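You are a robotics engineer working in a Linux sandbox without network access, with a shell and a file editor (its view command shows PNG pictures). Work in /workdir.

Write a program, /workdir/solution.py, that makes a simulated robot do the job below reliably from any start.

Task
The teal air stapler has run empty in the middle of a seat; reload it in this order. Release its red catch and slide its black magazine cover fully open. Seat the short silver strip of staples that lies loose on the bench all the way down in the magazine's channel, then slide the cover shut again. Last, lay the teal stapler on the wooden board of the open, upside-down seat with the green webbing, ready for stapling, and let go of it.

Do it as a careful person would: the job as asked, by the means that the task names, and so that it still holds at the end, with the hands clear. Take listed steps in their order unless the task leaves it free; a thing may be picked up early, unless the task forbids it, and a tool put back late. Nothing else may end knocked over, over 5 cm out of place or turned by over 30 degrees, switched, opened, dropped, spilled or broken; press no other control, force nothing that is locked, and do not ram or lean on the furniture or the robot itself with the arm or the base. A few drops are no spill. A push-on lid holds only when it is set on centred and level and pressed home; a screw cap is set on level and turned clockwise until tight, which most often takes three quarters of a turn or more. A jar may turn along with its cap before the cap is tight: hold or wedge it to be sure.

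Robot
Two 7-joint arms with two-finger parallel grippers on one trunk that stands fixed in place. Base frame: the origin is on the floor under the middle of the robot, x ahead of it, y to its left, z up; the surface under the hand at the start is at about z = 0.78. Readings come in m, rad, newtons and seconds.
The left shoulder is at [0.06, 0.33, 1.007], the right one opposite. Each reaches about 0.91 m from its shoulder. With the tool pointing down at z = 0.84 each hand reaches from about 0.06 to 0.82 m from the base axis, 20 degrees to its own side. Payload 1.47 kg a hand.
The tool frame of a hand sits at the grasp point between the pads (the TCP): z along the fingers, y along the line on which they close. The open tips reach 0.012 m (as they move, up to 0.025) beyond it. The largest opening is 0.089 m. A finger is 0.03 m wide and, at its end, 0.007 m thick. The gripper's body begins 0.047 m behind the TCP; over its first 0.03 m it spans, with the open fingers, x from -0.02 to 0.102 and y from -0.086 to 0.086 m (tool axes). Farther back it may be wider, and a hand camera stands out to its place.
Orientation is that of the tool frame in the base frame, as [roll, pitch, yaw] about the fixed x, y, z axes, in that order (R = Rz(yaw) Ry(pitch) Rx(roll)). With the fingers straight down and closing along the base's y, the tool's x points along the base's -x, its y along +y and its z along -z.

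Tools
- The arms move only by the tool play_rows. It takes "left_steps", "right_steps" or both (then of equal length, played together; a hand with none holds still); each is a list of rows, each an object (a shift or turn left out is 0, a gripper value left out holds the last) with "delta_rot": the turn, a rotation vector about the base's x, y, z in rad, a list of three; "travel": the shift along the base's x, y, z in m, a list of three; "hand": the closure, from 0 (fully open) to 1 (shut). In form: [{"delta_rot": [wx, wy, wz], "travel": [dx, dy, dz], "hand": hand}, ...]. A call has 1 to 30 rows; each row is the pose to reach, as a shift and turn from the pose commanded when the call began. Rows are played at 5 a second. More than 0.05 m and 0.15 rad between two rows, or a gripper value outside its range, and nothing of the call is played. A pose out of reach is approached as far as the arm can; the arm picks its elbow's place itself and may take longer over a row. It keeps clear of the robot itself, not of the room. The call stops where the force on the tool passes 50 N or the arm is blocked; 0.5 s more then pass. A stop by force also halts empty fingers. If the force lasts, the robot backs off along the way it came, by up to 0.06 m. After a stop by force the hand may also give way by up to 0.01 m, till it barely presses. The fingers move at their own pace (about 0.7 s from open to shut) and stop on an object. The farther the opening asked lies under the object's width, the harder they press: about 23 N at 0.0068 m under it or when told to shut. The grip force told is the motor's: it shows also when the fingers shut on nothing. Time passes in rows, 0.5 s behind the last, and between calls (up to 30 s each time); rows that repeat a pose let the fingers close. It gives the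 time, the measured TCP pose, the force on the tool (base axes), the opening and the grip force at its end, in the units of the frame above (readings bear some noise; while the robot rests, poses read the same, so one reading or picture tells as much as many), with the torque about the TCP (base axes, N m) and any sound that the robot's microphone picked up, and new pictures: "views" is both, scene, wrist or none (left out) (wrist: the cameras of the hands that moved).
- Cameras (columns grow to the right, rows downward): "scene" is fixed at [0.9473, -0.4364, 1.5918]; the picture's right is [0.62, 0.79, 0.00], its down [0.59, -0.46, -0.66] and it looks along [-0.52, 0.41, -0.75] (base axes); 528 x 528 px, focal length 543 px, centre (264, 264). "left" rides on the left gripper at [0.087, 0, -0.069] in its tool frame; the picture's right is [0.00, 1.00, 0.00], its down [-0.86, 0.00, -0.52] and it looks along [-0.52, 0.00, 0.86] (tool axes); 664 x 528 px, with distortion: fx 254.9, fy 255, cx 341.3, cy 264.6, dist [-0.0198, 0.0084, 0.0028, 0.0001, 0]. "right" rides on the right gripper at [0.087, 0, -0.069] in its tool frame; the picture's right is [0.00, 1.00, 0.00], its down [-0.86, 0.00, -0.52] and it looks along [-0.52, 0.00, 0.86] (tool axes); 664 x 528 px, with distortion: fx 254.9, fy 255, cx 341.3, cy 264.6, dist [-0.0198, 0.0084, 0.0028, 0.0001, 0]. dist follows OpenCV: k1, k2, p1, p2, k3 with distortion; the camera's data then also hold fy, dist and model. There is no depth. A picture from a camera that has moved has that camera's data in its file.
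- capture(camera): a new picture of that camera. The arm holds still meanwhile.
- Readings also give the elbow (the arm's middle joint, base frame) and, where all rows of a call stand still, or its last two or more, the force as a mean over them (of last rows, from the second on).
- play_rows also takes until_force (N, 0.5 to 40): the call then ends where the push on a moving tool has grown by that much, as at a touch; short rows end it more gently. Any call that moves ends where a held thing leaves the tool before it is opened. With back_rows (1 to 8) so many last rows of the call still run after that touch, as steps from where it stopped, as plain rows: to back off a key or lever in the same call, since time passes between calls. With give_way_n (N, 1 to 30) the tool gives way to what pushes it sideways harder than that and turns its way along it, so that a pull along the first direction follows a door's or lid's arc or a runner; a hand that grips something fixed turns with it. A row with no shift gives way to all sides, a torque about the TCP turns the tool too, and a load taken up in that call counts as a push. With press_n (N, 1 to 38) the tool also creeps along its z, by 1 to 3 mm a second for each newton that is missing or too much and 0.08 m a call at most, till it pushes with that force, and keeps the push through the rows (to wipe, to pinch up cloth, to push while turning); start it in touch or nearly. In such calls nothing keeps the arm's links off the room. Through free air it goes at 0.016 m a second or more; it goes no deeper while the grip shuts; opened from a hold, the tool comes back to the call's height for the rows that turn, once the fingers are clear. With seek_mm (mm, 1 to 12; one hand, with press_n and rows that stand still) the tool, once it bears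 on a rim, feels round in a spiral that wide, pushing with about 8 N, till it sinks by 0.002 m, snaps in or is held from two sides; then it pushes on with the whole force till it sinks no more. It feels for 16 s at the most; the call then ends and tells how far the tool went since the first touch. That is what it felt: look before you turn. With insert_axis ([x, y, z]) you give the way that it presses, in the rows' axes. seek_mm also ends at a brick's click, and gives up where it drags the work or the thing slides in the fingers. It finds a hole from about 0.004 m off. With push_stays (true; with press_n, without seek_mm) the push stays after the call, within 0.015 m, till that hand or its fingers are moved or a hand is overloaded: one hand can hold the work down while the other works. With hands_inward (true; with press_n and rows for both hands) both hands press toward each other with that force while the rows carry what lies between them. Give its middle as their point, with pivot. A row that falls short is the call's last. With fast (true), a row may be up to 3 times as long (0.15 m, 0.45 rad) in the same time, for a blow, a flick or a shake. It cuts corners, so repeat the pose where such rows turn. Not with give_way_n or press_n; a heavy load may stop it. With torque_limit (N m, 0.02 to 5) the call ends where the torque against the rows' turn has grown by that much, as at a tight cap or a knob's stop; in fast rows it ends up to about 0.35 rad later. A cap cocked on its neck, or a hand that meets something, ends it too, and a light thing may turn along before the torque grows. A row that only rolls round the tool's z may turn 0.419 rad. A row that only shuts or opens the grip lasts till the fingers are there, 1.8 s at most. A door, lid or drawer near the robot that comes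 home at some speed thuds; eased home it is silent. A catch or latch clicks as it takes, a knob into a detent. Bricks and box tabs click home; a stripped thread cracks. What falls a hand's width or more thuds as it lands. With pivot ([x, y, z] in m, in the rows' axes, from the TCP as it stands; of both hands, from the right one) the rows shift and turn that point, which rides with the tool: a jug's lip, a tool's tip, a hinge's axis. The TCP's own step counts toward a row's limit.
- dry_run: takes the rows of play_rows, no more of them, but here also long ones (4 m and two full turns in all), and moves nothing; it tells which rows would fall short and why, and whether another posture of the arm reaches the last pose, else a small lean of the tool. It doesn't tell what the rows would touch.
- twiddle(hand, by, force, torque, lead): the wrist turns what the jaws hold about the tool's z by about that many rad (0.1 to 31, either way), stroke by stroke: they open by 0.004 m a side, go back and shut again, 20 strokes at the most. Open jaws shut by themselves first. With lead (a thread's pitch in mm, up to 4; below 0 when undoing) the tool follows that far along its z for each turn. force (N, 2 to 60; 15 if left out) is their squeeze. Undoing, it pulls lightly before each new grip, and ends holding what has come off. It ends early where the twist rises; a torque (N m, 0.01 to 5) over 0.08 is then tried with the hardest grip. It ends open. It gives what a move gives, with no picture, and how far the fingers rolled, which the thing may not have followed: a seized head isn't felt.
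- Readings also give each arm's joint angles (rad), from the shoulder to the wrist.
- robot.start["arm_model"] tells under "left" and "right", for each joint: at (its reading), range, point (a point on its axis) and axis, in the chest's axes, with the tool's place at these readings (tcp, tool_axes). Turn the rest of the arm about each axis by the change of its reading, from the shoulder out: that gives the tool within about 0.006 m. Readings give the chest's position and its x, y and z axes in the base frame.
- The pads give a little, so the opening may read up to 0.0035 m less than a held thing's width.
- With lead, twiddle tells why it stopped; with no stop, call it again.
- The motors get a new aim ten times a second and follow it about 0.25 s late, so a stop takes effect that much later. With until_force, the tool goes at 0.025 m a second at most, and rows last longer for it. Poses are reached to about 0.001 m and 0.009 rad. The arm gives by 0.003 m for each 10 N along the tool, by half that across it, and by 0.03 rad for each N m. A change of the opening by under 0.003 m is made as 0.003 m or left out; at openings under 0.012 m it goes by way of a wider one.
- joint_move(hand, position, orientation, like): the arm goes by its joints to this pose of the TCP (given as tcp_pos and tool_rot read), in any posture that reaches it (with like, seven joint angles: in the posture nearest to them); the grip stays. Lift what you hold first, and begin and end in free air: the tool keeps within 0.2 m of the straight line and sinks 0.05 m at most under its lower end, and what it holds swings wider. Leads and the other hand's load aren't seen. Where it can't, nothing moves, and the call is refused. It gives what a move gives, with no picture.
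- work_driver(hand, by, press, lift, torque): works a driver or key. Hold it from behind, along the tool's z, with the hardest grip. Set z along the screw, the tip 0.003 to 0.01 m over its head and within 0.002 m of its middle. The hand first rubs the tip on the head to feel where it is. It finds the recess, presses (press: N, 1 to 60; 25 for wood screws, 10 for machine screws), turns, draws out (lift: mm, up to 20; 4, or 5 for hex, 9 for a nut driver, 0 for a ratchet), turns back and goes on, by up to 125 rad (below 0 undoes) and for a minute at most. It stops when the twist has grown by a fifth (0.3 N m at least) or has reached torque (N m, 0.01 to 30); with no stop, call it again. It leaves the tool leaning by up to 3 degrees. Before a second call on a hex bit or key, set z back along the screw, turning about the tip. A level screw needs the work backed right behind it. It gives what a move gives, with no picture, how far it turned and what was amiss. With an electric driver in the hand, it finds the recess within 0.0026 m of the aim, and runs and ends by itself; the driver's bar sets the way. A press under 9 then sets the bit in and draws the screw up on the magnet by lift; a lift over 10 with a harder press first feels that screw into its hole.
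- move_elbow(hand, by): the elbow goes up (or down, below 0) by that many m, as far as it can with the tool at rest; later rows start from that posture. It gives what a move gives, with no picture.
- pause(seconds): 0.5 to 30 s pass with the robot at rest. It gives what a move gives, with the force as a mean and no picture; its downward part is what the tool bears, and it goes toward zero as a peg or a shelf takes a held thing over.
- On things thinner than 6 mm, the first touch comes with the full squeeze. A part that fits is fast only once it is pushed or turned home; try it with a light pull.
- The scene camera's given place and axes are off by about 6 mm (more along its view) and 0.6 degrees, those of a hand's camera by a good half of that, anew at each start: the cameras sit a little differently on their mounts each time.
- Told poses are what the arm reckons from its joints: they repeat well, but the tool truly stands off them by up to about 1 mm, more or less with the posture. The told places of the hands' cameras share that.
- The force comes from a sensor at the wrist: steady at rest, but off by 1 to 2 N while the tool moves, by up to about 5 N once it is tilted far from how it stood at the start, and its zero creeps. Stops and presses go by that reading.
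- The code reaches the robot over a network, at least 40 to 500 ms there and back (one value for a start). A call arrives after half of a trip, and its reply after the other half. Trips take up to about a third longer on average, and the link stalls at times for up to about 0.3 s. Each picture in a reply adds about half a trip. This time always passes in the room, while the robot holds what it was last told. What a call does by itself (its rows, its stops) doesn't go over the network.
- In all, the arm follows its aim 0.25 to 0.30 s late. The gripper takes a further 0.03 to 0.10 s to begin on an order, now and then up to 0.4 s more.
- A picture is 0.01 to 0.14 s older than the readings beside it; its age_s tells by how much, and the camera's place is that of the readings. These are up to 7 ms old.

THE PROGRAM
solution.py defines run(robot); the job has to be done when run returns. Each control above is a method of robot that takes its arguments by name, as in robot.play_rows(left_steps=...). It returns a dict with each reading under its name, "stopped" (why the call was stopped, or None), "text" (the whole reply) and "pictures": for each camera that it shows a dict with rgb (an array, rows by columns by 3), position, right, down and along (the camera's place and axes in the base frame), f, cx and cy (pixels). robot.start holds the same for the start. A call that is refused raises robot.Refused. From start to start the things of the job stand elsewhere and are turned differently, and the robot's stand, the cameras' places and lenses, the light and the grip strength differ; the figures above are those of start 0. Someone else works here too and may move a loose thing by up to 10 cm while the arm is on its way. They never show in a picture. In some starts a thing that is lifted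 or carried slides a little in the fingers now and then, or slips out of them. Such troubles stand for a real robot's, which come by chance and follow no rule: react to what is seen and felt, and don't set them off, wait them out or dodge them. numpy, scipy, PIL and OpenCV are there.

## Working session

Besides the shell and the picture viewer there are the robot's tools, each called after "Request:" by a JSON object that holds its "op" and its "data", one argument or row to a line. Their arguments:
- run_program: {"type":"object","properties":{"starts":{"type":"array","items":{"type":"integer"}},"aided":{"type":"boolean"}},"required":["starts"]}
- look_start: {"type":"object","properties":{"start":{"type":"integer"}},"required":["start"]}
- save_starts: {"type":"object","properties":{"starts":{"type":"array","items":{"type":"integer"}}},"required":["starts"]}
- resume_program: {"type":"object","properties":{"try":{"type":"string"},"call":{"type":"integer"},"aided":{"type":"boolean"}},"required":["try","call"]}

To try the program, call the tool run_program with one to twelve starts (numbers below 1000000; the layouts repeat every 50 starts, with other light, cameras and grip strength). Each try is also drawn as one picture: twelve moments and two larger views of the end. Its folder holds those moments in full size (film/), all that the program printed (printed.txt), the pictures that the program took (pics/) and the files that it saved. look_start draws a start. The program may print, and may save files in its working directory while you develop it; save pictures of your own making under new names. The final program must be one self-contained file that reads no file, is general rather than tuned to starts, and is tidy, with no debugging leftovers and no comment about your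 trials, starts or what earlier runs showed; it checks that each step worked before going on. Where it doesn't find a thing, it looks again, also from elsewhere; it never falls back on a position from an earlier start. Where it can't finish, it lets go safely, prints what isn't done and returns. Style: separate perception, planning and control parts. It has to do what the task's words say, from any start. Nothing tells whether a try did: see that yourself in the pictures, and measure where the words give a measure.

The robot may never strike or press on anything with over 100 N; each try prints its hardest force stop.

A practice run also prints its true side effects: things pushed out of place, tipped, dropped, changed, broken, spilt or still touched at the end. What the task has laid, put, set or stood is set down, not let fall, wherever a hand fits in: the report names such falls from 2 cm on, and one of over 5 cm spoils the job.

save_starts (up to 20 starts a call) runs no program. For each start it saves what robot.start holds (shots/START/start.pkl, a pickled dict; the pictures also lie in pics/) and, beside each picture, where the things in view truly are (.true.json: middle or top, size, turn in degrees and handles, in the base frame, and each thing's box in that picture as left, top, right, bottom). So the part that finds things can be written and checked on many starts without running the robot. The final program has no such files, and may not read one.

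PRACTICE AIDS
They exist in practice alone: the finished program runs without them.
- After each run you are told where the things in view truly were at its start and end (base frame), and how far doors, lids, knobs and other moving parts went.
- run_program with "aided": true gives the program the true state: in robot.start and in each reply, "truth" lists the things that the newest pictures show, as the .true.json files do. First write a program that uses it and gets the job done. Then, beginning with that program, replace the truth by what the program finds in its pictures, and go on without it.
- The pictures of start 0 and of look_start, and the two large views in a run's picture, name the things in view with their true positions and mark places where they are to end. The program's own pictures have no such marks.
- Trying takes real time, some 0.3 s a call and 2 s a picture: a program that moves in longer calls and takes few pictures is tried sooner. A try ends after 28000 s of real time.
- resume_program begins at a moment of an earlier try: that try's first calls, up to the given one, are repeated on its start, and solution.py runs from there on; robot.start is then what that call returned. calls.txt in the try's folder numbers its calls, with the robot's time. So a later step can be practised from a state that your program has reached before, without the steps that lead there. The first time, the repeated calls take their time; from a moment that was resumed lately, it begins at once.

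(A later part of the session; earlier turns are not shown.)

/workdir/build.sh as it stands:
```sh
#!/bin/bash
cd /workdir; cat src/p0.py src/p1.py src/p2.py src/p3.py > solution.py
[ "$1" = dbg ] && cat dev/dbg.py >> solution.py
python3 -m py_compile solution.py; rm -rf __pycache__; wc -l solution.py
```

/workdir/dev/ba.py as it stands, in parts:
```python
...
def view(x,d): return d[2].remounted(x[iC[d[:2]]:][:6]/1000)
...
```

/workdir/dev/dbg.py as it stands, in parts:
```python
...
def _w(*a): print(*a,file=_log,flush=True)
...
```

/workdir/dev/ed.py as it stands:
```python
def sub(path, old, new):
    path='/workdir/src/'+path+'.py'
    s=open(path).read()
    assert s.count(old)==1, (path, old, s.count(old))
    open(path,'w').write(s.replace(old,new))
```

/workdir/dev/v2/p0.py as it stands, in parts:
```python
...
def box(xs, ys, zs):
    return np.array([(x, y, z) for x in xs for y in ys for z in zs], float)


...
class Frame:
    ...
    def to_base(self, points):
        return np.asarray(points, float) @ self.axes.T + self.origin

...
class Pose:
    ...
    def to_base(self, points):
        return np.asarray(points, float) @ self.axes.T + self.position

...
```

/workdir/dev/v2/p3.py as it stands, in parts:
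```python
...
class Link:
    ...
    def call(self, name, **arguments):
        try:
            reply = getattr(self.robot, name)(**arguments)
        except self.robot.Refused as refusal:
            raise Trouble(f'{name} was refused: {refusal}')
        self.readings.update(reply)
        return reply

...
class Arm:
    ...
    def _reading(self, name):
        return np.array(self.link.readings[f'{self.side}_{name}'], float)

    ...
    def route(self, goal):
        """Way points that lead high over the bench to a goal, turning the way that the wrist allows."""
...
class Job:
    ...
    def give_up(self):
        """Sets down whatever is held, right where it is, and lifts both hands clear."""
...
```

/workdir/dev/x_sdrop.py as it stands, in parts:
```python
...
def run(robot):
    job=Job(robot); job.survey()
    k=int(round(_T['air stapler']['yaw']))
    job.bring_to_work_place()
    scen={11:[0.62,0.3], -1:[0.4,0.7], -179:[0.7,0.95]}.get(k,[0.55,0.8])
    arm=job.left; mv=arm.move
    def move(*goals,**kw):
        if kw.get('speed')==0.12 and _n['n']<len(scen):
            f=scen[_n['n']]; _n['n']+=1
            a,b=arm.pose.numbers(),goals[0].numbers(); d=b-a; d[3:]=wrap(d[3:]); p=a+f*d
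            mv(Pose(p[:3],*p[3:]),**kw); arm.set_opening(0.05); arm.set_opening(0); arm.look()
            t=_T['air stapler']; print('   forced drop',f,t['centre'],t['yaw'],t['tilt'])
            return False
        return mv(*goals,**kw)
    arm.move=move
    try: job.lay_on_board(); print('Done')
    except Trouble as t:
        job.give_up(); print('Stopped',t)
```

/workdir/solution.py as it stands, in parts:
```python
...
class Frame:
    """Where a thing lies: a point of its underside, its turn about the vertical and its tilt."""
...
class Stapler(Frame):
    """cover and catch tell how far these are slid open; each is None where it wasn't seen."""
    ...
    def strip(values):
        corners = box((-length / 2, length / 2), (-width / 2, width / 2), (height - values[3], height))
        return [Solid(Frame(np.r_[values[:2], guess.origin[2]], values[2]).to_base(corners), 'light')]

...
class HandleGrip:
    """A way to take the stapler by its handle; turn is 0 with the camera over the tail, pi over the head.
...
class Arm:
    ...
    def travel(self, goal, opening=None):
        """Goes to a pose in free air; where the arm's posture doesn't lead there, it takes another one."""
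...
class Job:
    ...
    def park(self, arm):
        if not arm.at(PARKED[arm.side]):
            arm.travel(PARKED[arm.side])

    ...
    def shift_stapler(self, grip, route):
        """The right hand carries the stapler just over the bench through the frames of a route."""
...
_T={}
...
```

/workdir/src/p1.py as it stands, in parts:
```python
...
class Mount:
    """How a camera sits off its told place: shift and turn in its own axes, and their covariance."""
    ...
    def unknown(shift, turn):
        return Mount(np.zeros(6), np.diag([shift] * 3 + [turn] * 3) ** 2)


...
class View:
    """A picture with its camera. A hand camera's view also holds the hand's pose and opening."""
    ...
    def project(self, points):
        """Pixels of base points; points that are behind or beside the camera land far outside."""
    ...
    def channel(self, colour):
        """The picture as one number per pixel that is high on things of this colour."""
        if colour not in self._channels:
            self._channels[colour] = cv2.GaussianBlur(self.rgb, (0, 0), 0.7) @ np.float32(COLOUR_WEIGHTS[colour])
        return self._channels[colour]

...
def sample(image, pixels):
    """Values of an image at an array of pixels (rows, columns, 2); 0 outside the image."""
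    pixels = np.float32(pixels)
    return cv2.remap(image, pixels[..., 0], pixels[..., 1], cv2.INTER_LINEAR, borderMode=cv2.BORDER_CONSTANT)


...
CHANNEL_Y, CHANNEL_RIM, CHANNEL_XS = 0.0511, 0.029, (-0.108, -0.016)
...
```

Request:
{"op": "run_program", "data": {
  "starts": [3,6,15,0],
  "aided": true
}}

```text
start 3: the program ran to its end; ended at 140 s after 86 calls; force stops 0; side effects: none; picture: runs/031_start3/film.png
truly, at the start (base frame, m): magazine cover middle [0.62, -0.077, 0.813], slid to 0.0 (shut 0.0, open 0.095); staple strip middle [0.71, -0.34, 0.783], turned -28.0 degrees; teal stapler magazine top [0.568, -0.087, 0.797], turned 11.0 degrees; air stapler middle [0.639, -0.125, 0.803], turned 11.0 degrees; board of the open seat top [0.624, 0.308, 0.85], turned -121.0 degrees; loose thread middle [0.519, 0.045, 0.781]; loose thread middle [0.628, 0.0, 0.781]; seat cover edge middle [0.619, 0.31, 0.841], its own corners [[0.555, 0.628, 0.882], [0.301, 0.213, 0.882], [0.69, 0.012, 0.885], [0.919, 0.388, 0.886]], 36% lying open; stapler trigger middle [0.587, -0.119, 0.803], turned to -0.0 degrees (shut 0.0, open 17.0); open seat middle [0.622, 0.305, 0.817], turned -121.0 degrees; seat wadding middle [0.429, 0.421, 0.841], its own corners [[0.505, 0.57, 0.852], [0.331, 0.3, 0.854], [0.331, 0.243, 0.829], [0.543, 0.589, 0.829]], 86% lying open; teal stapler catch middle [0.7, -0.086, 0.816], slid to -0.0 (shut 0.0, open 0.01)
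truly, at the end (base frame, m): magazine cover middle [0.802, 0.267, 0.883], slid to 0.0005 (shut 0.0, open 0.095); staple strip middle [0.71, -0.34, 0.783], turned -28.0 degrees; teal stapler magazine top [0.829, 0.313, 0.867], turned -120.0 degrees; air stapler middle [0.754, 0.285, 0.873], turned -120.0 degrees; board of the open seat top [0.624, 0.308, 0.85], turned -121.0 degrees; seat wadding middle [0.429, 0.421, 0.841], its own corners [[0.505, 0.57, 0.852], [0.331, 0.3, 0.854], [0.331, 0.243, 0.829], [0.543, 0.589, 0.829]], 86% lying open; seat cover edge middle [0.621, 0.312, 0.84], its own corners [[0.555, 0.628, 0.882], [0.302, 0.213, 0.882], [0.693, 0.016, 0.885], [0.919, 0.388, 0.886]], 37% lying open; open seat middle [0.622, 0.305, 0.817], turned -121.0 degrees; teal stapler catch middle [0.743, 0.213, 0.886], slid to 0.0 (shut 0.0, open 0.01); stapler trigger middle [0.792, 0.32, 0.873], turned to -0.0 degrees (shut 0.0, open 17.0)
truly, parts that move: magazine cover slides from 0 (shut) to 95 (open) mm: 0 at the start, 0 to 0.5 on the way, 0.5 at the end; stapler trigger turns from 0 (shut) to 17 (open) degrees: -0 at the start, -0 to -0 on the way, -0 at the end; teal stapler catch slides from 0 (shut) to 10 (open) mm: -0 at the start, -0 to -0 on the way, 0 at the end
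   forced drop 0.62 [0.662, 0.109, 0.873] -99.0 0
The stapler slipped out of the hand.
   forced drop 0.3 [0.679, 0.169, 0.877] -101.0 11
The stapler slipped out of the hand.
Done

start 6: the program ran to its end; ended at 171 s after 104 calls; force stops 0; side effects: none; picture: runs/031_start6/film.png
truly, at the start (base frame, m): magazine cover middle [0.599, -0.11, 0.813], slid to 0.0 (shut 0.0, open 0.095); staple strip middle [0.66, -0.34, 0.783], turned -28.0 degrees; teal stapler magazine top [0.546, -0.108, 0.797], turned -1.0 degrees; air stapler middle [0.607, -0.161, 0.803], turned -1.0 degrees; board of the open seat top [0.574, 0.308, 0.85], turned -121.0 degrees; loose thread middle [0.469, 0.045, 0.781]; stapler trigger middle [0.558, -0.144, 0.803], turned to -0.0 degrees (shut 0.0, open 17.0); seat cover edge middle [0.569, 0.31, 0.841], its own corners [[0.505, 0.628, 0.882], [0.251, 0.213, 0.882], [0.64, 0.012, 0.885], [0.869, 0.388, 0.886]], 36% lying open; loose thread middle [0.578, 0.0, 0.781]; open seat middle [0.572, 0.305, 0.817], turned -121.0 degrees; air hose middle [0.473, -0.27, 0.694]; teal stapler catch middle [0.674, -0.135, 0.816], slid to -0.0 (shut 0.0, open 0.01); seat wadding middle [0.379, 0.421, 0.841], its own corners [[0.455, 0.57, 0.852], [0.281, 0.3, 0.854], [0.281, 0.243, 0.829], [0.493, 0.589, 0.829]], 86% lying open; loose thread middle [0.789, -0.247, 0.781]
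truly, at the end (base frame, m): magazine cover middle [0.753, 0.265, 0.883], slid to 0.0001 (shut 0.0, open 0.095); staple strip middle [0.66, -0.34, 0.783], turned -28.0 degrees; teal stapler magazine top [0.78, 0.311, 0.867], turned -120.0 degrees; air stapler middle [0.704, 0.283, 0.873], turned -120.0 degrees; board of the open seat top [0.574, 0.308, 0.85], turned -121.0 degrees; seat wadding middle [0.379, 0.421, 0.841], its own corners [[0.455, 0.57, 0.852], [0.281, 0.3, 0.854], [0.281, 0.243, 0.829], [0.493, 0.589, 0.829]], 86% lying open; seat cover edge middle [0.571, 0.313, 0.84], its own corners [[0.505, 0.628, 0.882], [0.249, 0.214, 0.881], [0.645, 0.021, 0.884], [0.869, 0.388, 0.886]], 38% lying open; open seat middle [0.572, 0.305, 0.817], turned -121.0 degrees; teal stapler catch middle [0.694, 0.211, 0.886], slid to 0.0 (shut 0.0, open 0.01); stapler trigger middle [0.743, 0.318, 0.873], turned to -0.0 degrees (shut 0.0, open 17.0)
truly, parts that move: magazine cover slides from 0 (shut) to 95 (open) mm: 0 at the start, 0 to 0.5 on the way, 0.1 at the end; stapler trigger turns from 0 (shut) to 17 (open) degrees: -0 at the start, -0 to -0 on the way, -0 at the end; teal stapler catch slides from 0 (shut) to 10 (open) mm: -0 at the start, -0 to -0 on the way, 0 at the end
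The stapler slipped out of the hand.
   forced drop 0.4 [0.612, -0.04, 0.84] -100.0 28
The stapler slipped out of the hand.
   forced drop 0.7 [0.672, 0.182, 0.873] -105.0 0
The stapler slipped out of the hand.
Done

start 15: the program ran to its end; ended at 180 s after 109 calls; force stops 0; side effects: none; picture: runs/031_start15/film.png
truly, at the start (base frame, m): magazine cover middle [0.503, -0.3, 0.813], slid to 0.0 (shut 0.0, open 0.095); staple strip middle [0.66, -0.34, 0.783], turned -28.0 degrees; teal stapler magazine top [0.555, -0.3, 0.797], turned -179.0 degrees; air stapler middle [0.493, -0.249, 0.803], turned -179.0 degrees; board of the open seat top [0.574, 0.308, 0.85], turned -121.0 degrees; teal stapler catch middle [0.426, -0.277, 0.816], slid to -0.0 (shut 0.0, open 0.01); loose thread middle [0.469, 0.045, 0.781]; loose thread middle [0.578, 0.0, 0.781]; stapler trigger middle [0.542, -0.264, 0.803], turned to -0.0 degrees (shut 0.0, open 17.0); seat cover edge middle [0.569, 0.31, 0.841], its own corners [[0.505, 0.628, 0.882], [0.251, 0.213, 0.882], [0.64, 0.012, 0.885], [0.869, 0.388, 0.886]], 36% lying open; open seat middle [0.572, 0.305, 0.817], turned -121.0 degrees; loose thread middle [0.731, -0.463, 0.781]
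truly, at the end (base frame, m): magazine cover middle [0.753, 0.261, 0.883], slid to 0.0005 (shut 0.0, open 0.095); staple strip middle [0.66, -0.34, 0.783], turned -28.0 degrees; teal stapler magazine top [0.78, 0.307, 0.867], turned -121.0 degrees; air stapler middle [0.704, 0.28, 0.873], turned -121.0 degrees; board of the open seat top [0.574, 0.308, 0.85], turned -121.0 degrees; seat wadding middle [0.379, 0.421, 0.841], its own corners [[0.455, 0.57, 0.852], [0.281, 0.3, 0.854], [0.281, 0.243, 0.829], [0.492, 0.589, 0.829]], 87% lying open; seat cover edge middle [0.568, 0.309, 0.84], its own corners [[0.505, 0.628, 0.882], [0.255, 0.213, 0.883], [0.633, 0.017, 0.883], [0.869, 0.389, 0.886]], 40% lying open; open seat middle [0.572, 0.305, 0.817], turned -121.0 degrees; teal stapler catch middle [0.693, 0.208, 0.886], slid to 0.0 (shut 0.0, open 0.01); stapler trigger middle [0.743, 0.314, 0.873], turned to -0.0 degrees (shut 0.0, open 17.0)
truly, parts that move: magazine cover slides from 0 (shut) to 95 (open) mm: 0 at the start, 0 to 0.5 on the way, 0.5 at the end; teal stapler catch slides from 0 (shut) to 10 (open) mm: -0 at the start, -0 to -0 on the way, 0 at the end; stapler trigger turns from 0 (shut) to 17 (open) degrees: -0 at the start, -0 to -0 on the way, -0 at the end
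The stapler slipped out of the hand.
   forced drop 0.7 [0.657, 0.134, 0.873] -115.0 0
The stapler slipped out of the hand.
   forced drop 0.95 [0.698, 0.266, 0.873] -117.0 0
The stapler slipped out of the hand.
Done

start 0: the program ran to its end; ended at 177 s after 89 calls; force stops 0; side effects: none; picture: runs/031_start0/film.png
truly, at the start (base frame, m): magazine cover middle [0.494, -0.198, 0.813], slid to 0.0 (shut 0.0, open 0.095); staple strip middle [0.61, -0.34, 0.783], turned -28.0 degrees; teal stapler magazine top [0.546, -0.205, 0.797], turned 173.0 degrees; air stapler middle [0.491, -0.146, 0.803], turned 173.0 degrees; board of the open seat top [0.524, 0.308, 0.85], turned -121.0 degrees; loose thread middle [0.419, 0.045, 0.781]; loose thread middle [0.528, 0.0, 0.781]; teal stapler catch middle [0.421, -0.164, 0.816], slid to -0.0 (shut 0.0, open 0.01); stapler trigger middle [0.538, -0.168, 0.803], turned to -0.0 degrees (shut 0.0, open 17.0); seat cover edge middle [0.519, 0.31, 0.841], its own corners [[0.455, 0.628, 0.882], [0.201, 0.213, 0.882], [0.59, 0.012, 0.885], [0.819, 0.388, 0.886]], 36% lying open; open seat middle [0.522, 0.305, 0.817], turned -121.0 degrees; seat wadding middle [0.329, 0.421, 0.841], its own corners [[0.405, 0.57, 0.852], [0.231, 0.3, 0.854], [0.231, 0.243, 0.829], [0.443, 0.589, 0.829]], 86% lying open
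truly, at the end (base frame, m): magazine cover middle [0.703, 0.264, 0.883], slid to 0.0003 (shut 0.0, open 0.095); staple strip middle [0.61, -0.34, 0.783], turned -28.0 degrees; teal stapler magazine top [0.73, 0.309, 0.867], turned -122.0 degrees; air stapler middle [0.654, 0.283, 0.873], turned -122.0 degrees; board of the open seat top [0.524, 0.308, 0.85], turned -121.0 degrees; seat wadding middle [0.329, 0.421, 0.841], its own corners [[0.405, 0.57, 0.852], [0.231, 0.3, 0.854], [0.231, 0.243, 0.829], [0.443, 0.589, 0.829]], 86% lying open; seat cover edge middle [0.518, 0.309, 0.84], its own corners [[0.455, 0.628, 0.882], [0.207, 0.213, 0.883], [0.579, 0.015, 0.88], [0.818, 0.388, 0.886]], 42% lying open; open seat middle [0.522, 0.305, 0.817], turned -121.0 degrees; teal stapler catch middle [0.642, 0.212, 0.886], slid to 0.0 (shut 0.0, open 0.01); stapler trigger middle [0.693, 0.317, 0.873], turned to -0.0 degrees (shut 0.0, open 17.0); flat screwdriver middle [0.717, -0.374, 0.791], turned 132.0 degrees; seat standing on its edge middle [0.601, -0.832, 1.022], turned -57.0 degrees; air hose middle [0.387, -0.124, 0.714]
truly, parts that move: magazine cover slides from 0 (shut) to 95 (open) mm: 0 at the start, 0 to 0.5 on the way, 0.3 at the end; teal stapler catch slides from 0 (shut) to 10 (open) mm: -0 at the start, -0 to -0 on the way, 0 at the end; stapler trigger turns from 0 (shut) to 17 (open) degrees: -0 at the start, -0 to -0 on the way, -0 at the end
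   forced drop 0.55 [0.583, 0.04, 0.869] -104.0 4
The stapler slipped out of the hand.
   forced drop 0.8 [0.636, 0.227, 0.873] -121.0 0
The stapler slipped out of the hand.
Done
```

```bash
cd /workdir && cat > dev/x_moved.py <<'EOF'

# things that are not where they were believed to be
_m={'pick':0,'hov':0,'ho':0,'take':0}
_pick=Job.pick_strip
def _pick2(self):
    _m['pick']+=1
    if _m['pick']==1 and K==11:
        self.strip=Frame(self.strip.origin+[-0.06,0.07,0],self.strip.yaw+0.5); print('   strip belief shifted')
    return _pick(self)
Job.pick_strip=_pick2
_hov=Job.hover_over_strip
def _hov2(self,turn=0.0):
    v=_hov(self,turn); _m['hov']+=1
    if _m['hov']==1 and K==-1:
        self.strip=Frame(self.strip.origin+[-0.03,0.04,0],self.strip.yaw+0.3); print('   strip belief shifted late')
    return v
Job.hover_over_strip=_hov2
_ho=Job.hand_over
def _ho2(self,depth):
    ok=_ho(self,depth); _m['ho']+=1
    if ok and _m['ho']==1 and K in (11,-179):
        keep=self.stapler; back=self.left.pose
        g=HandleGrip(0.0); d=np.array([0.03,-0.06,0]) if K==11 else np.array([0.0,0.02,0])
        self.shift_stapler(g,[Frame(keep.origin+d,keep.yaw+0.2)])
        self.park(self.right); self.left.travel(back); self.stapler=keep; print('   stapler moved')
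    return ok
Job.hand_over=_ho2
_sv=Job.survey
def _sv2(self):
    global K
    _sv(self); K=int(round(_T['air stapler']['yaw']))
    if K==-1: self.stapler=Stapler(self.stapler.origin+[-0.07,-0.06,0],self.stapler.yaw+0.4)
Job.survey=_sv2
EOF
./build.sh dbg && cat dev/x_moved.py >> solution.py
```

```text
1484 solution.py
```

Request:
{"op": "run_program", "data": {
  "starts": [3,6,15],
  "aided": true
}}

```text
start 3: the program ran to its end; ended at 365 s after 185 calls; force stops 0; side effects: none; picture: runs/032_start3/film.png
truly, at the start (base frame, m): magazine cover middle [0.62, -0.077, 0.813], slid to 0.0 (shut 0.0, open 0.095); staple strip middle [0.71, -0.34, 0.783], turned -28.0 degrees; teal stapler magazine top [0.568, -0.087, 0.797], turned 11.0 degrees; air stapler middle [0.639, -0.125, 0.803], turned 11.0 degrees; board of the open seat top [0.624, 0.308, 0.85], turned -121.0 degrees; loose thread middle [0.519, 0.045, 0.781]; loose thread middle [0.628, 0.0, 0.781]; seat cover edge middle [0.619, 0.31, 0.841], its own corners [[0.555, 0.628, 0.882], [0.301, 0.213, 0.882], [0.69, 0.012, 0.885], [0.919, 0.388, 0.886]], 36% lying open; stapler trigger middle [0.587, -0.119, 0.803], turned to -0.0 degrees (shut 0.0, open 17.0); open seat middle [0.622, 0.305, 0.817], turned -121.0 degrees; seat wadding middle [0.429, 0.421, 0.841], its own corners [[0.505, 0.57, 0.852], [0.331, 0.3, 0.854], [0.331, 0.243, 0.829], [0.543, 0.589, 0.829]], 86% lying open; teal stapler catch middle [0.7, -0.086, 0.816], slid to -0.0 (shut 0.0, open 0.01)
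truly, at the end (base frame, m): magazine cover middle [0.802, 0.265, 0.883], slid to 0.0 (shut 0.0, open 0.095); teal stapler magazine top [0.828, 0.311, 0.867], turned -120.0 degrees; air stapler middle [0.753, 0.282, 0.873], turned -120.0 degrees; board of the open seat top [0.624, 0.308, 0.85], turned -121.0 degrees; seat wadding middle [0.429, 0.421, 0.841], its own corners [[0.505, 0.57, 0.852], [0.331, 0.3, 0.854], [0.331, 0.243, 0.829], [0.543, 0.589, 0.829]], 86% lying open; seat cover edge middle [0.621, 0.313, 0.84], its own corners [[0.555, 0.628, 0.882], [0.299, 0.214, 0.881], [0.692, 0.017, 0.885], [0.919, 0.388, 0.886]], 38% lying open; open seat middle [0.622, 0.305, 0.817], turned -121.0 degrees; teal stapler catch middle [0.735, 0.215, 0.886], slid to 0.01 (shut 0.0, open 0.01); stapler trigger middle [0.791, 0.317, 0.873], turned to -0.0 degrees (shut 0.0, open 17.0)
truly, parts that move: magazine cover slides from 0 (shut) to 95 (open) mm: 0 at the start, 0 to 95 on the way, 0 at the end; stapler trigger turns from 0 (shut) to 17 (open) degrees: -0 at the start, -0 to -0 on the way, -0 at the end; teal stapler catch slides from 0 (shut) to 10 (open) mm: -0 at the start, -0 to 10 on the way, 10 at the end
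Done: find the things.
Done: put the stapler where both hands reach it.
Done: release the catch.
Done: open the cover.
   strip belief shifted
   stapler moved
Done: seat the strip.
Done: shut the cover.
Done: lay the stapler on the board.

start 6: the program ran to its end; ended at 363 s after 199 calls; force stops 0; side effects: none; picture: runs/032_start6/film.png
truly, at the start (base frame, m): magazine cover middle [0.599, -0.11, 0.813], slid to 0.0 (shut 0.0, open 0.095); staple strip middle [0.66, -0.34, 0.783], turned -28.0 degrees; teal stapler magazine top [0.546, -0.108, 0.797], turned -1.0 degrees; air stapler middle [0.607, -0.161, 0.803], turned -1.0 degrees; board of the open seat top [0.574, 0.308, 0.85], turned -121.0 degrees; loose thread middle [0.469, 0.045, 0.781]; stapler trigger middle [0.558, -0.144, 0.803], turned to -0.0 degrees (shut 0.0, open 17.0); seat cover edge middle [0.569, 0.31, 0.841], its own corners [[0.505, 0.628, 0.882], [0.251, 0.213, 0.882], [0.64, 0.012, 0.885], [0.869, 0.388, 0.886]], 36% lying open; loose thread middle [0.578, 0.0, 0.781]; open seat middle [0.572, 0.305, 0.817], turned -121.0 degrees; air hose middle [0.473, -0.27, 0.694]; teal stapler catch middle [0.674, -0.135, 0.816], slid to -0.0 (shut 0.0, open 0.01); seat wadding middle [0.379, 0.421, 0.841], its own corners [[0.455, 0.57, 0.852], [0.281, 0.3, 0.854], [0.281, 0.243, 0.829], [0.493, 0.589, 0.829]], 86% lying open; loose thread middle [0.789, -0.247, 0.781]
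truly, at the end (base frame, m): magazine cover middle [0.752, 0.262, 0.883], slid to 0.0002 (shut 0.0, open 0.095); teal stapler magazine top [0.779, 0.308, 0.867], turned -120.0 degrees; air stapler middle [0.703, 0.28, 0.873], turned -120.0 degrees; board of the open seat top [0.574, 0.308, 0.85], turned -121.0 degrees; seat wadding middle [0.379, 0.421, 0.841], its own corners [[0.455, 0.57, 0.852], [0.281, 0.3, 0.854], [0.281, 0.243, 0.829], [0.493, 0.589, 0.829]], 86% lying open; seat cover edge middle [0.571, 0.313, 0.84], its own corners [[0.505, 0.628, 0.882], [0.249, 0.214, 0.881], [0.642, 0.016, 0.885], [0.869, 0.388, 0.886]], 38% lying open; open seat middle [0.572, 0.305, 0.817], turned -121.0 degrees; teal stapler catch middle [0.684, 0.214, 0.886], slid to 0.01 (shut 0.0, open 0.01); stapler trigger middle [0.742, 0.315, 0.873], turned to -0.0 degrees (shut 0.0, open 17.0)
truly, parts that move: magazine cover slides from 0 (shut) to 95 (open) mm: 0 at the start, 0 to 95 on the way, 0.2 at the end; stapler trigger turns from 0 (shut) to 17 (open) degrees: -0 at the start, -0 to -0 on the way, -0 at the end; teal stapler catch slides from 0 (shut) to 10 (open) mm: -0 at the start, -0 to 10 on the way, 10 at the end
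Done: find the things.
Done: put the stapler where both hands reach it.
Done: release the catch.
Done: open the cover.
   strip belief shifted late
The strip is not in the channel yet; looking for it again.
Done: seat the strip.
Done: shut the cover.
The stapler slipped out of the hand.
The stapler slipped out of the hand.
Done: lay the stapler on the board.

start 15: the program ran to its end; ended at 189 s after 99 calls; force stops 0; side effects: none; picture: runs/032_start15/film.png
truly, at the start (base frame, m): magazine cover middle [0.503, -0.3, 0.813], slid to 0.0 (shut 0.0, open 0.095); staple strip middle [0.66, -0.34, 0.783], turned -28.0 degrees; teal stapler magazine top [0.555, -0.3, 0.797], turned -179.0 degrees; air stapler middle [0.493, -0.249, 0.803], turned -179.0 degrees; board of the open seat top [0.574, 0.308, 0.85], turned -121.0 degrees; teal stapler catch middle [0.426, -0.277, 0.816], slid to -0.0 (shut 0.0, open 0.01); loose thread middle [0.469, 0.045, 0.781]; loose thread middle [0.578, 0.0, 0.781]; stapler trigger middle [0.542, -0.264, 0.803], turned to -0.0 degrees (shut 0.0, open 17.0); seat cover edge middle [0.569, 0.31, 0.841], its own corners [[0.505, 0.628, 0.882], [0.251, 0.213, 0.882], [0.64, 0.012, 0.885], [0.869, 0.388, 0.886]], 36% lying open; open seat middle [0.572, 0.305, 0.817], turned -121.0 degrees; loose thread middle [0.731, -0.463, 0.781]
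truly, at the end (base frame, m): magazine cover middle [0.495, -0.277, 0.813], slid to 0.095 (shut 0.0, open 0.095); staple strip middle [0.591, -0.179, 0.783], turned 0.0 degrees; teal stapler magazine top [0.506, -0.13, 0.797], turned -94.0 degrees; air stapler middle [0.45, -0.188, 0.803], turned -94.0 degrees; board of the open seat top [0.574, 0.308, 0.85], turned -121.0 degrees; stapler trigger middle [0.469, -0.139, 0.803], turned to -0.0 degrees (shut 0.0, open 17.0); teal stapler catch middle [0.463, -0.256, 0.816], slid to 0.01 (shut 0.0, open 0.01); loose thread middle [0.799, 0.095, 0.781]; loose thread middle [0.925, -0.092, 0.781]; flat screwdriver middle [0.767, -0.374, 0.791], turned 132.0 degrees; striped phone middle [0.918, -0.245, 0.785], turned -150.0 degrees
truly, parts that move: magazine cover slides from 0 (shut) to 95 (open) mm: 0 at the start, 0 to 95 on the way, 95 at the end; teal stapler catch slides from 0 (shut) to 10 (open) mm: -0 at the start, -0 to 10 on the way, 10 at the end; stapler trigger turns from 0 (shut) to 17 (open) degrees: -0 at the start, -0 to -0 on the way, -0 at the end
Done: find the things.
Done: put the stapler where both hands reach it.
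Done: release the catch.
Done: open the cover.
Stopped: the left hand did not get to [ 0.591 -0.161  0.848] (stopped in row 23 (left hand): the held thing left the tool; the commanded pose is now the measured one). Not done: seat the strip; shut the cover; lay the stapler on the board.
```

```bash
cd /workdir && python3 dev/tr.py 029_start15 0 0 >/dev/null; python3 dev/tr.py 032_start15 125 190 | cut -c1-210
```

```text
== 032_start15
 125.8 pick_strip play r [0.6606, -0.3407, 0.8024] h-118 w53.5 g0 F [-0.6, 0.3, 1.2] TOUCH
 126.6 pick_strip play r [0.6602, -0.341, 0.8044] h-118 w53.5 g0 F [-0.1, 0.2, 0.1]
 128.1 pick_strip play r [0.6602, -0.3413, 0.8044] h-118 w39.9 g28 F [0.3, 0.2, 0.5]
 129.7 pick_strip play r [0.6605, -0.3409, 0.8448] h-118 w39.9 g28 F [0.2, 0.1, 0.0]
      plan_hand_over [ 0.591 -0.179  0.83 ]
 132.5 hand_over play r [0.5909, -0.1937, 0.8457] h-90 w39.9 g28 F [0.5, -0.5, 0.3]
 133.3 hand_over play r [0.5922, -0.1937, 0.8448] h-90 w39.9 g28 F [0.6, -0.2, 0.2]
 134.1 hand_over play r [0.5911, -0.1942, 0.8456] h-90 w39.9 g28 F [0.3, -0.8, 0.1]
 135.0 hand_over play r [0.5913, -0.1945, 0.8443] h-90 w39.9 g28 F [0.5, -0.4, 0.1]
 140.2 hand_over play l [0.5912, -0.1258, 0.8823] h-0 w24.1 g0 F [-0.3, 0.1, 0.1]
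 141.8 hand_over play l [0.592, -0.1433, 0.8661] h-0 w24.1 g0 F [-0.4, 0.1, 0.0]
 142.6 hand_over play l [0.5912, -0.1435, 0.8651] h0 w24.1 g0 F [-0.2, 0.0, 0.2]
 144.7 hand_over play l [0.5913, -0.1605, 0.8477] h-0 w24.1 g0 F [-0.3, -0.1, 0.3]
 145.9 hand_over play l [0.5914, -0.1611, 0.8482] h-0 w5.9 g27 F [-0.8, -1.4, 1.4]
 146.9 hand_over play r [0.5915, -0.1945, 0.8453] h-90 w54.1 g0 F [0.2, -0.2, -0.1]
 148.6 hand_over play r [0.5914, -0.2362, 0.8871] h-90 w54.1 g0 F [0.3, -0.1, -0.1]
 154.0 park play r [0.3998, -0.4398, 1.0297] h-0 w54.1 g0 F [0.0, 0.3, 0.3]
 159.2 park play l [0.4194, 0.4001, 1.0607] h-0 w5.9 g27 F [0.1, 0.3, 0.2]
 164.1 take_stapler play r [0.3574, -0.1572, 0.9297] h-94 w46.9 g0 F [0.1, 0.5, 0.4]
      stapler True [ 0.4502 -0.1888  0.78  ] -94.1 cover 95.3 catch 9.8 ([29, 46, 28, 49], [31, 46, 34, 58]) ('TRUE', [0.45, -0.188, 0.803], -94.0, 0, 0.095, 0.01)
 165.4 take_stapler play r [0.3945, -0.1442, 0.8685] h-94 w46.9 g0 F [0.1, 0.6, 0.4]
      stapler True [ 0.4495 -0.1891  0.78  ] -93.9 cover 95.5 catch 10.0 ([23, 67, 41, 9], [26, 67, 58, 22]) ('TRUE', [0.45, -0.188, 0.803], -94.0, 0, 0.095, 0.01)
 166.6 take_stapler play r [0.396, -0.1464, 0.865] h-94 w46.9 g0 F [0.0, 0.4, 0.3]  ['right hand OOR: row 2 (row 2: joint 3, 7 at its end (1 is at the shoulder); short by 0.']
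 167.7 take_stapler play r [0.3983, -0.1453, 0.8615] h-94 w46.9 g0 F [0.3, 0.2, 0.0]  ['right hand OOR: row 2 (row 2: joint 3, 7 at its end (1 is at the shoulder); short by 0.']
 168.7 take_stapler play r [0.3997, -0.1461, 0.8605] h-94 w46.9 g0 F [0.0, 0.1, 0.1]  ['right hand OOR: row 2 (row 2: joint 3, 7 at its end (1 is at the shoulder); short by 0.']
 169.7 take_stapler play r [0.4023, -0.1468, 0.8569] h-93 w46.9 g0 F [0.0, 0.0, 0.3]  ['right hand OOR: row 2 (row 2: joint 3, 7 at its end (1 is at the shoulder); short by 0.']
 170.5 let_go_of_stapler play r [0.4023, -0.1469, 0.857] h-93 w46.9 g0 F [0.3, 0.3, 0.2]
 172.0 let_go_of_stapler play r [0.3805, -0.1462, 0.8955] h-93 w46.9 g0 F [0.4, 0.1, 0.3]
 173.2 let_go_of_stapler play r [0.342, -0.1432, 0.9657] h-93 w46.9 g0 F [0.0, -0.1, 0.2]
 177.9 park play r [0.3995, -0.4405, 1.0306] h-1 w46.9 g0 F [-0.2, 0.3, 0.6]
 183.4 _ho2 play l [0.5915, -0.1604, 0.8475] h0 w0.0 g23 F [-0.2, 0.0, 0.2] stopped in row 23 (left hand): the held thing left the tool; the comma
 185.0 give_up play l [0.5917, -0.1249, 0.8833] h0 w0.0 g23 F [-0.2, -0.1, 0.2]
 186.6 give_up play l [0.5916, -0.1251, 1.0096] h0 w0.0 g22 F [-0.2, 0.1, 0.2]
 188.2 give_up play r [0.3996, -0.4398, 1.0804] h-1 w46.9 g0 F [0.3, 0.3, 0.3]
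 189.1 give_up play r [0.3996, -0.4399, 1.0802] h-1 w46.9 g0 F [0.1, 0.2, 0.2]
```

```bash
cd /workdir/dev && python3 - <<'EOF'
from ed import sub
sub('p3', """    def holds(self, width, tolerance=0.004):
        return abs(self.opening - width) < tolerance and self._reading('gripper_force') > 5

    def look(self, picture=None):
        \"\"\"A view from the hand's camera. The first one that shows the empty fingers well calibrates it.\"\"\"
        picture = picture or self.link.call('capture', camera=self.side)['pictures'][self.side]
        told = Mount.unknown(0.003, 0.006)
        if self.mount is None and self.opening > 0.03 and self._reading('gripper_force') < 5:
""", """    @property
    def laden(self):
        return self.opening > 0.003 and self._reading('gripper_force') > 5

    def holds(self, width, tolerance=0.004):
        return self.laden and abs(self.opening - width) < tolerance

    def look(self):
        \"\"\"A view from the hand's camera. The first one that shows the empty fingers well calibrates it.\"\"\"
        picture = self.link.picture(self.side)
        told = Mount.unknown(0.003, 0.006)
        if self.mount is None and self.opening > 0.03 and not self.laden:
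""")
sub('p3', """    def scene_view(self, picture=None):
        picture = picture or self.call('capture', camera='scene')['pictures']['scene']
        return View(picture, Mount.unknown(0.006, 0.01))
""", """    def picture(self, camera):
        return self.call('capture', camera=camera)['pictures'][camera]

    def scene_view(self):
        return View(self.picture('scene'), Mount.unknown(0.006, 0.01))
""")
sub('p3', """        if self.move(*self.route(goal), opening=opening):
            return
        if not self.stopped:
""", """        laden = self.laden
        if self.move(*self.route(goal), opening=opening):
            return
        if laden and not self.laden and self.move(*self.route(goal), opening=opening):
            return
        if not self.stopped:
""")
sub('p3', """        pictures = self.link.readings['pictures']
        views = [self.right.look(pictures['right']), self.left.look(pictures['left'])]
        scene = self.link.scene_view(pictures['scene'])
""", """        views, scene = [self.right.look(), self.left.look()], self.link.scene_view()
""")
sub('p3', """    def give_up(self):
        \"\"\"Sets down whatever is held, right where it is, and lifts both hands clear.\"\"\"
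        for arm in (self.left, self.right):
            try:
                if arm.opening > 0.003 and arm.holds(arm.opening):
""", """    # Troubles -----------------------------------------------------------------------------------------

    def accomplish(self, step):
        \"\"\"Runs a step, and after a trouble once more with free hands. True if it got done.\"\"\"
        for _ in range(2):
            try:
                step()
                return True
            except (Trouble, ArithmeticError, ValueError, IndexError, cv2.error) as trouble:
                print(f'Trouble: {trouble}.')
                self.free_hands()
        return False

    def free_hands(self):
        \"\"\"Sets down whatever is held, right where it is, and lifts both hands clear.\"\"\"
        for arm in (self.left, self.right):
            try:
                if arm.laden:
""")
sub('p3', """        try:
            step()
        except (Trouble, ArithmeticError, ValueError, IndexError, cv2.error) as trouble:
            job.give_up()
            print(f'Stopped: {trouble}. Not done: {"; ".join(name for name, _ in steps[index:])}.')
            return
""", """        if not job.accomplish(step):
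            print(f'Not done: {"; ".join(name for name, _ in steps[index:])}.')
            return
""")
sub('p3', '''    """The job can't go on."""''', '''    """A step can't go on."""''')
EOF
cd /workdir; sed -i 's/job.give_up()/job.free_hands()/' dev/x_*.py
cat >> dev/dbg.py <<'EOF'

_sic=strip_in_channel
def strip_in_channel(view,stapler):
    xs = np.arange(*CHANNEL_XS, 0.001)
    def light(ys):
        points = box(xs, CHANNEL_Y + ys, (CHANNEL_RIM,)).reshape(len(xs), len(ys), 3)
        return sample(view.channel('light'), view.project(stapler.to_base(points)))
    walls = np.median(light(np.array([-0.009, 0.009])))
    _w('      CHANNEL thr %.0f'%(1.5*walls+12), light(np.linspace(-0.003, 0.003, 7)).max(axis=1)[::4].round().astype(int).tolist())
    return _sic(view,stapler)
EOF
./build.sh dbg
```

```text
1511 solution.py
```

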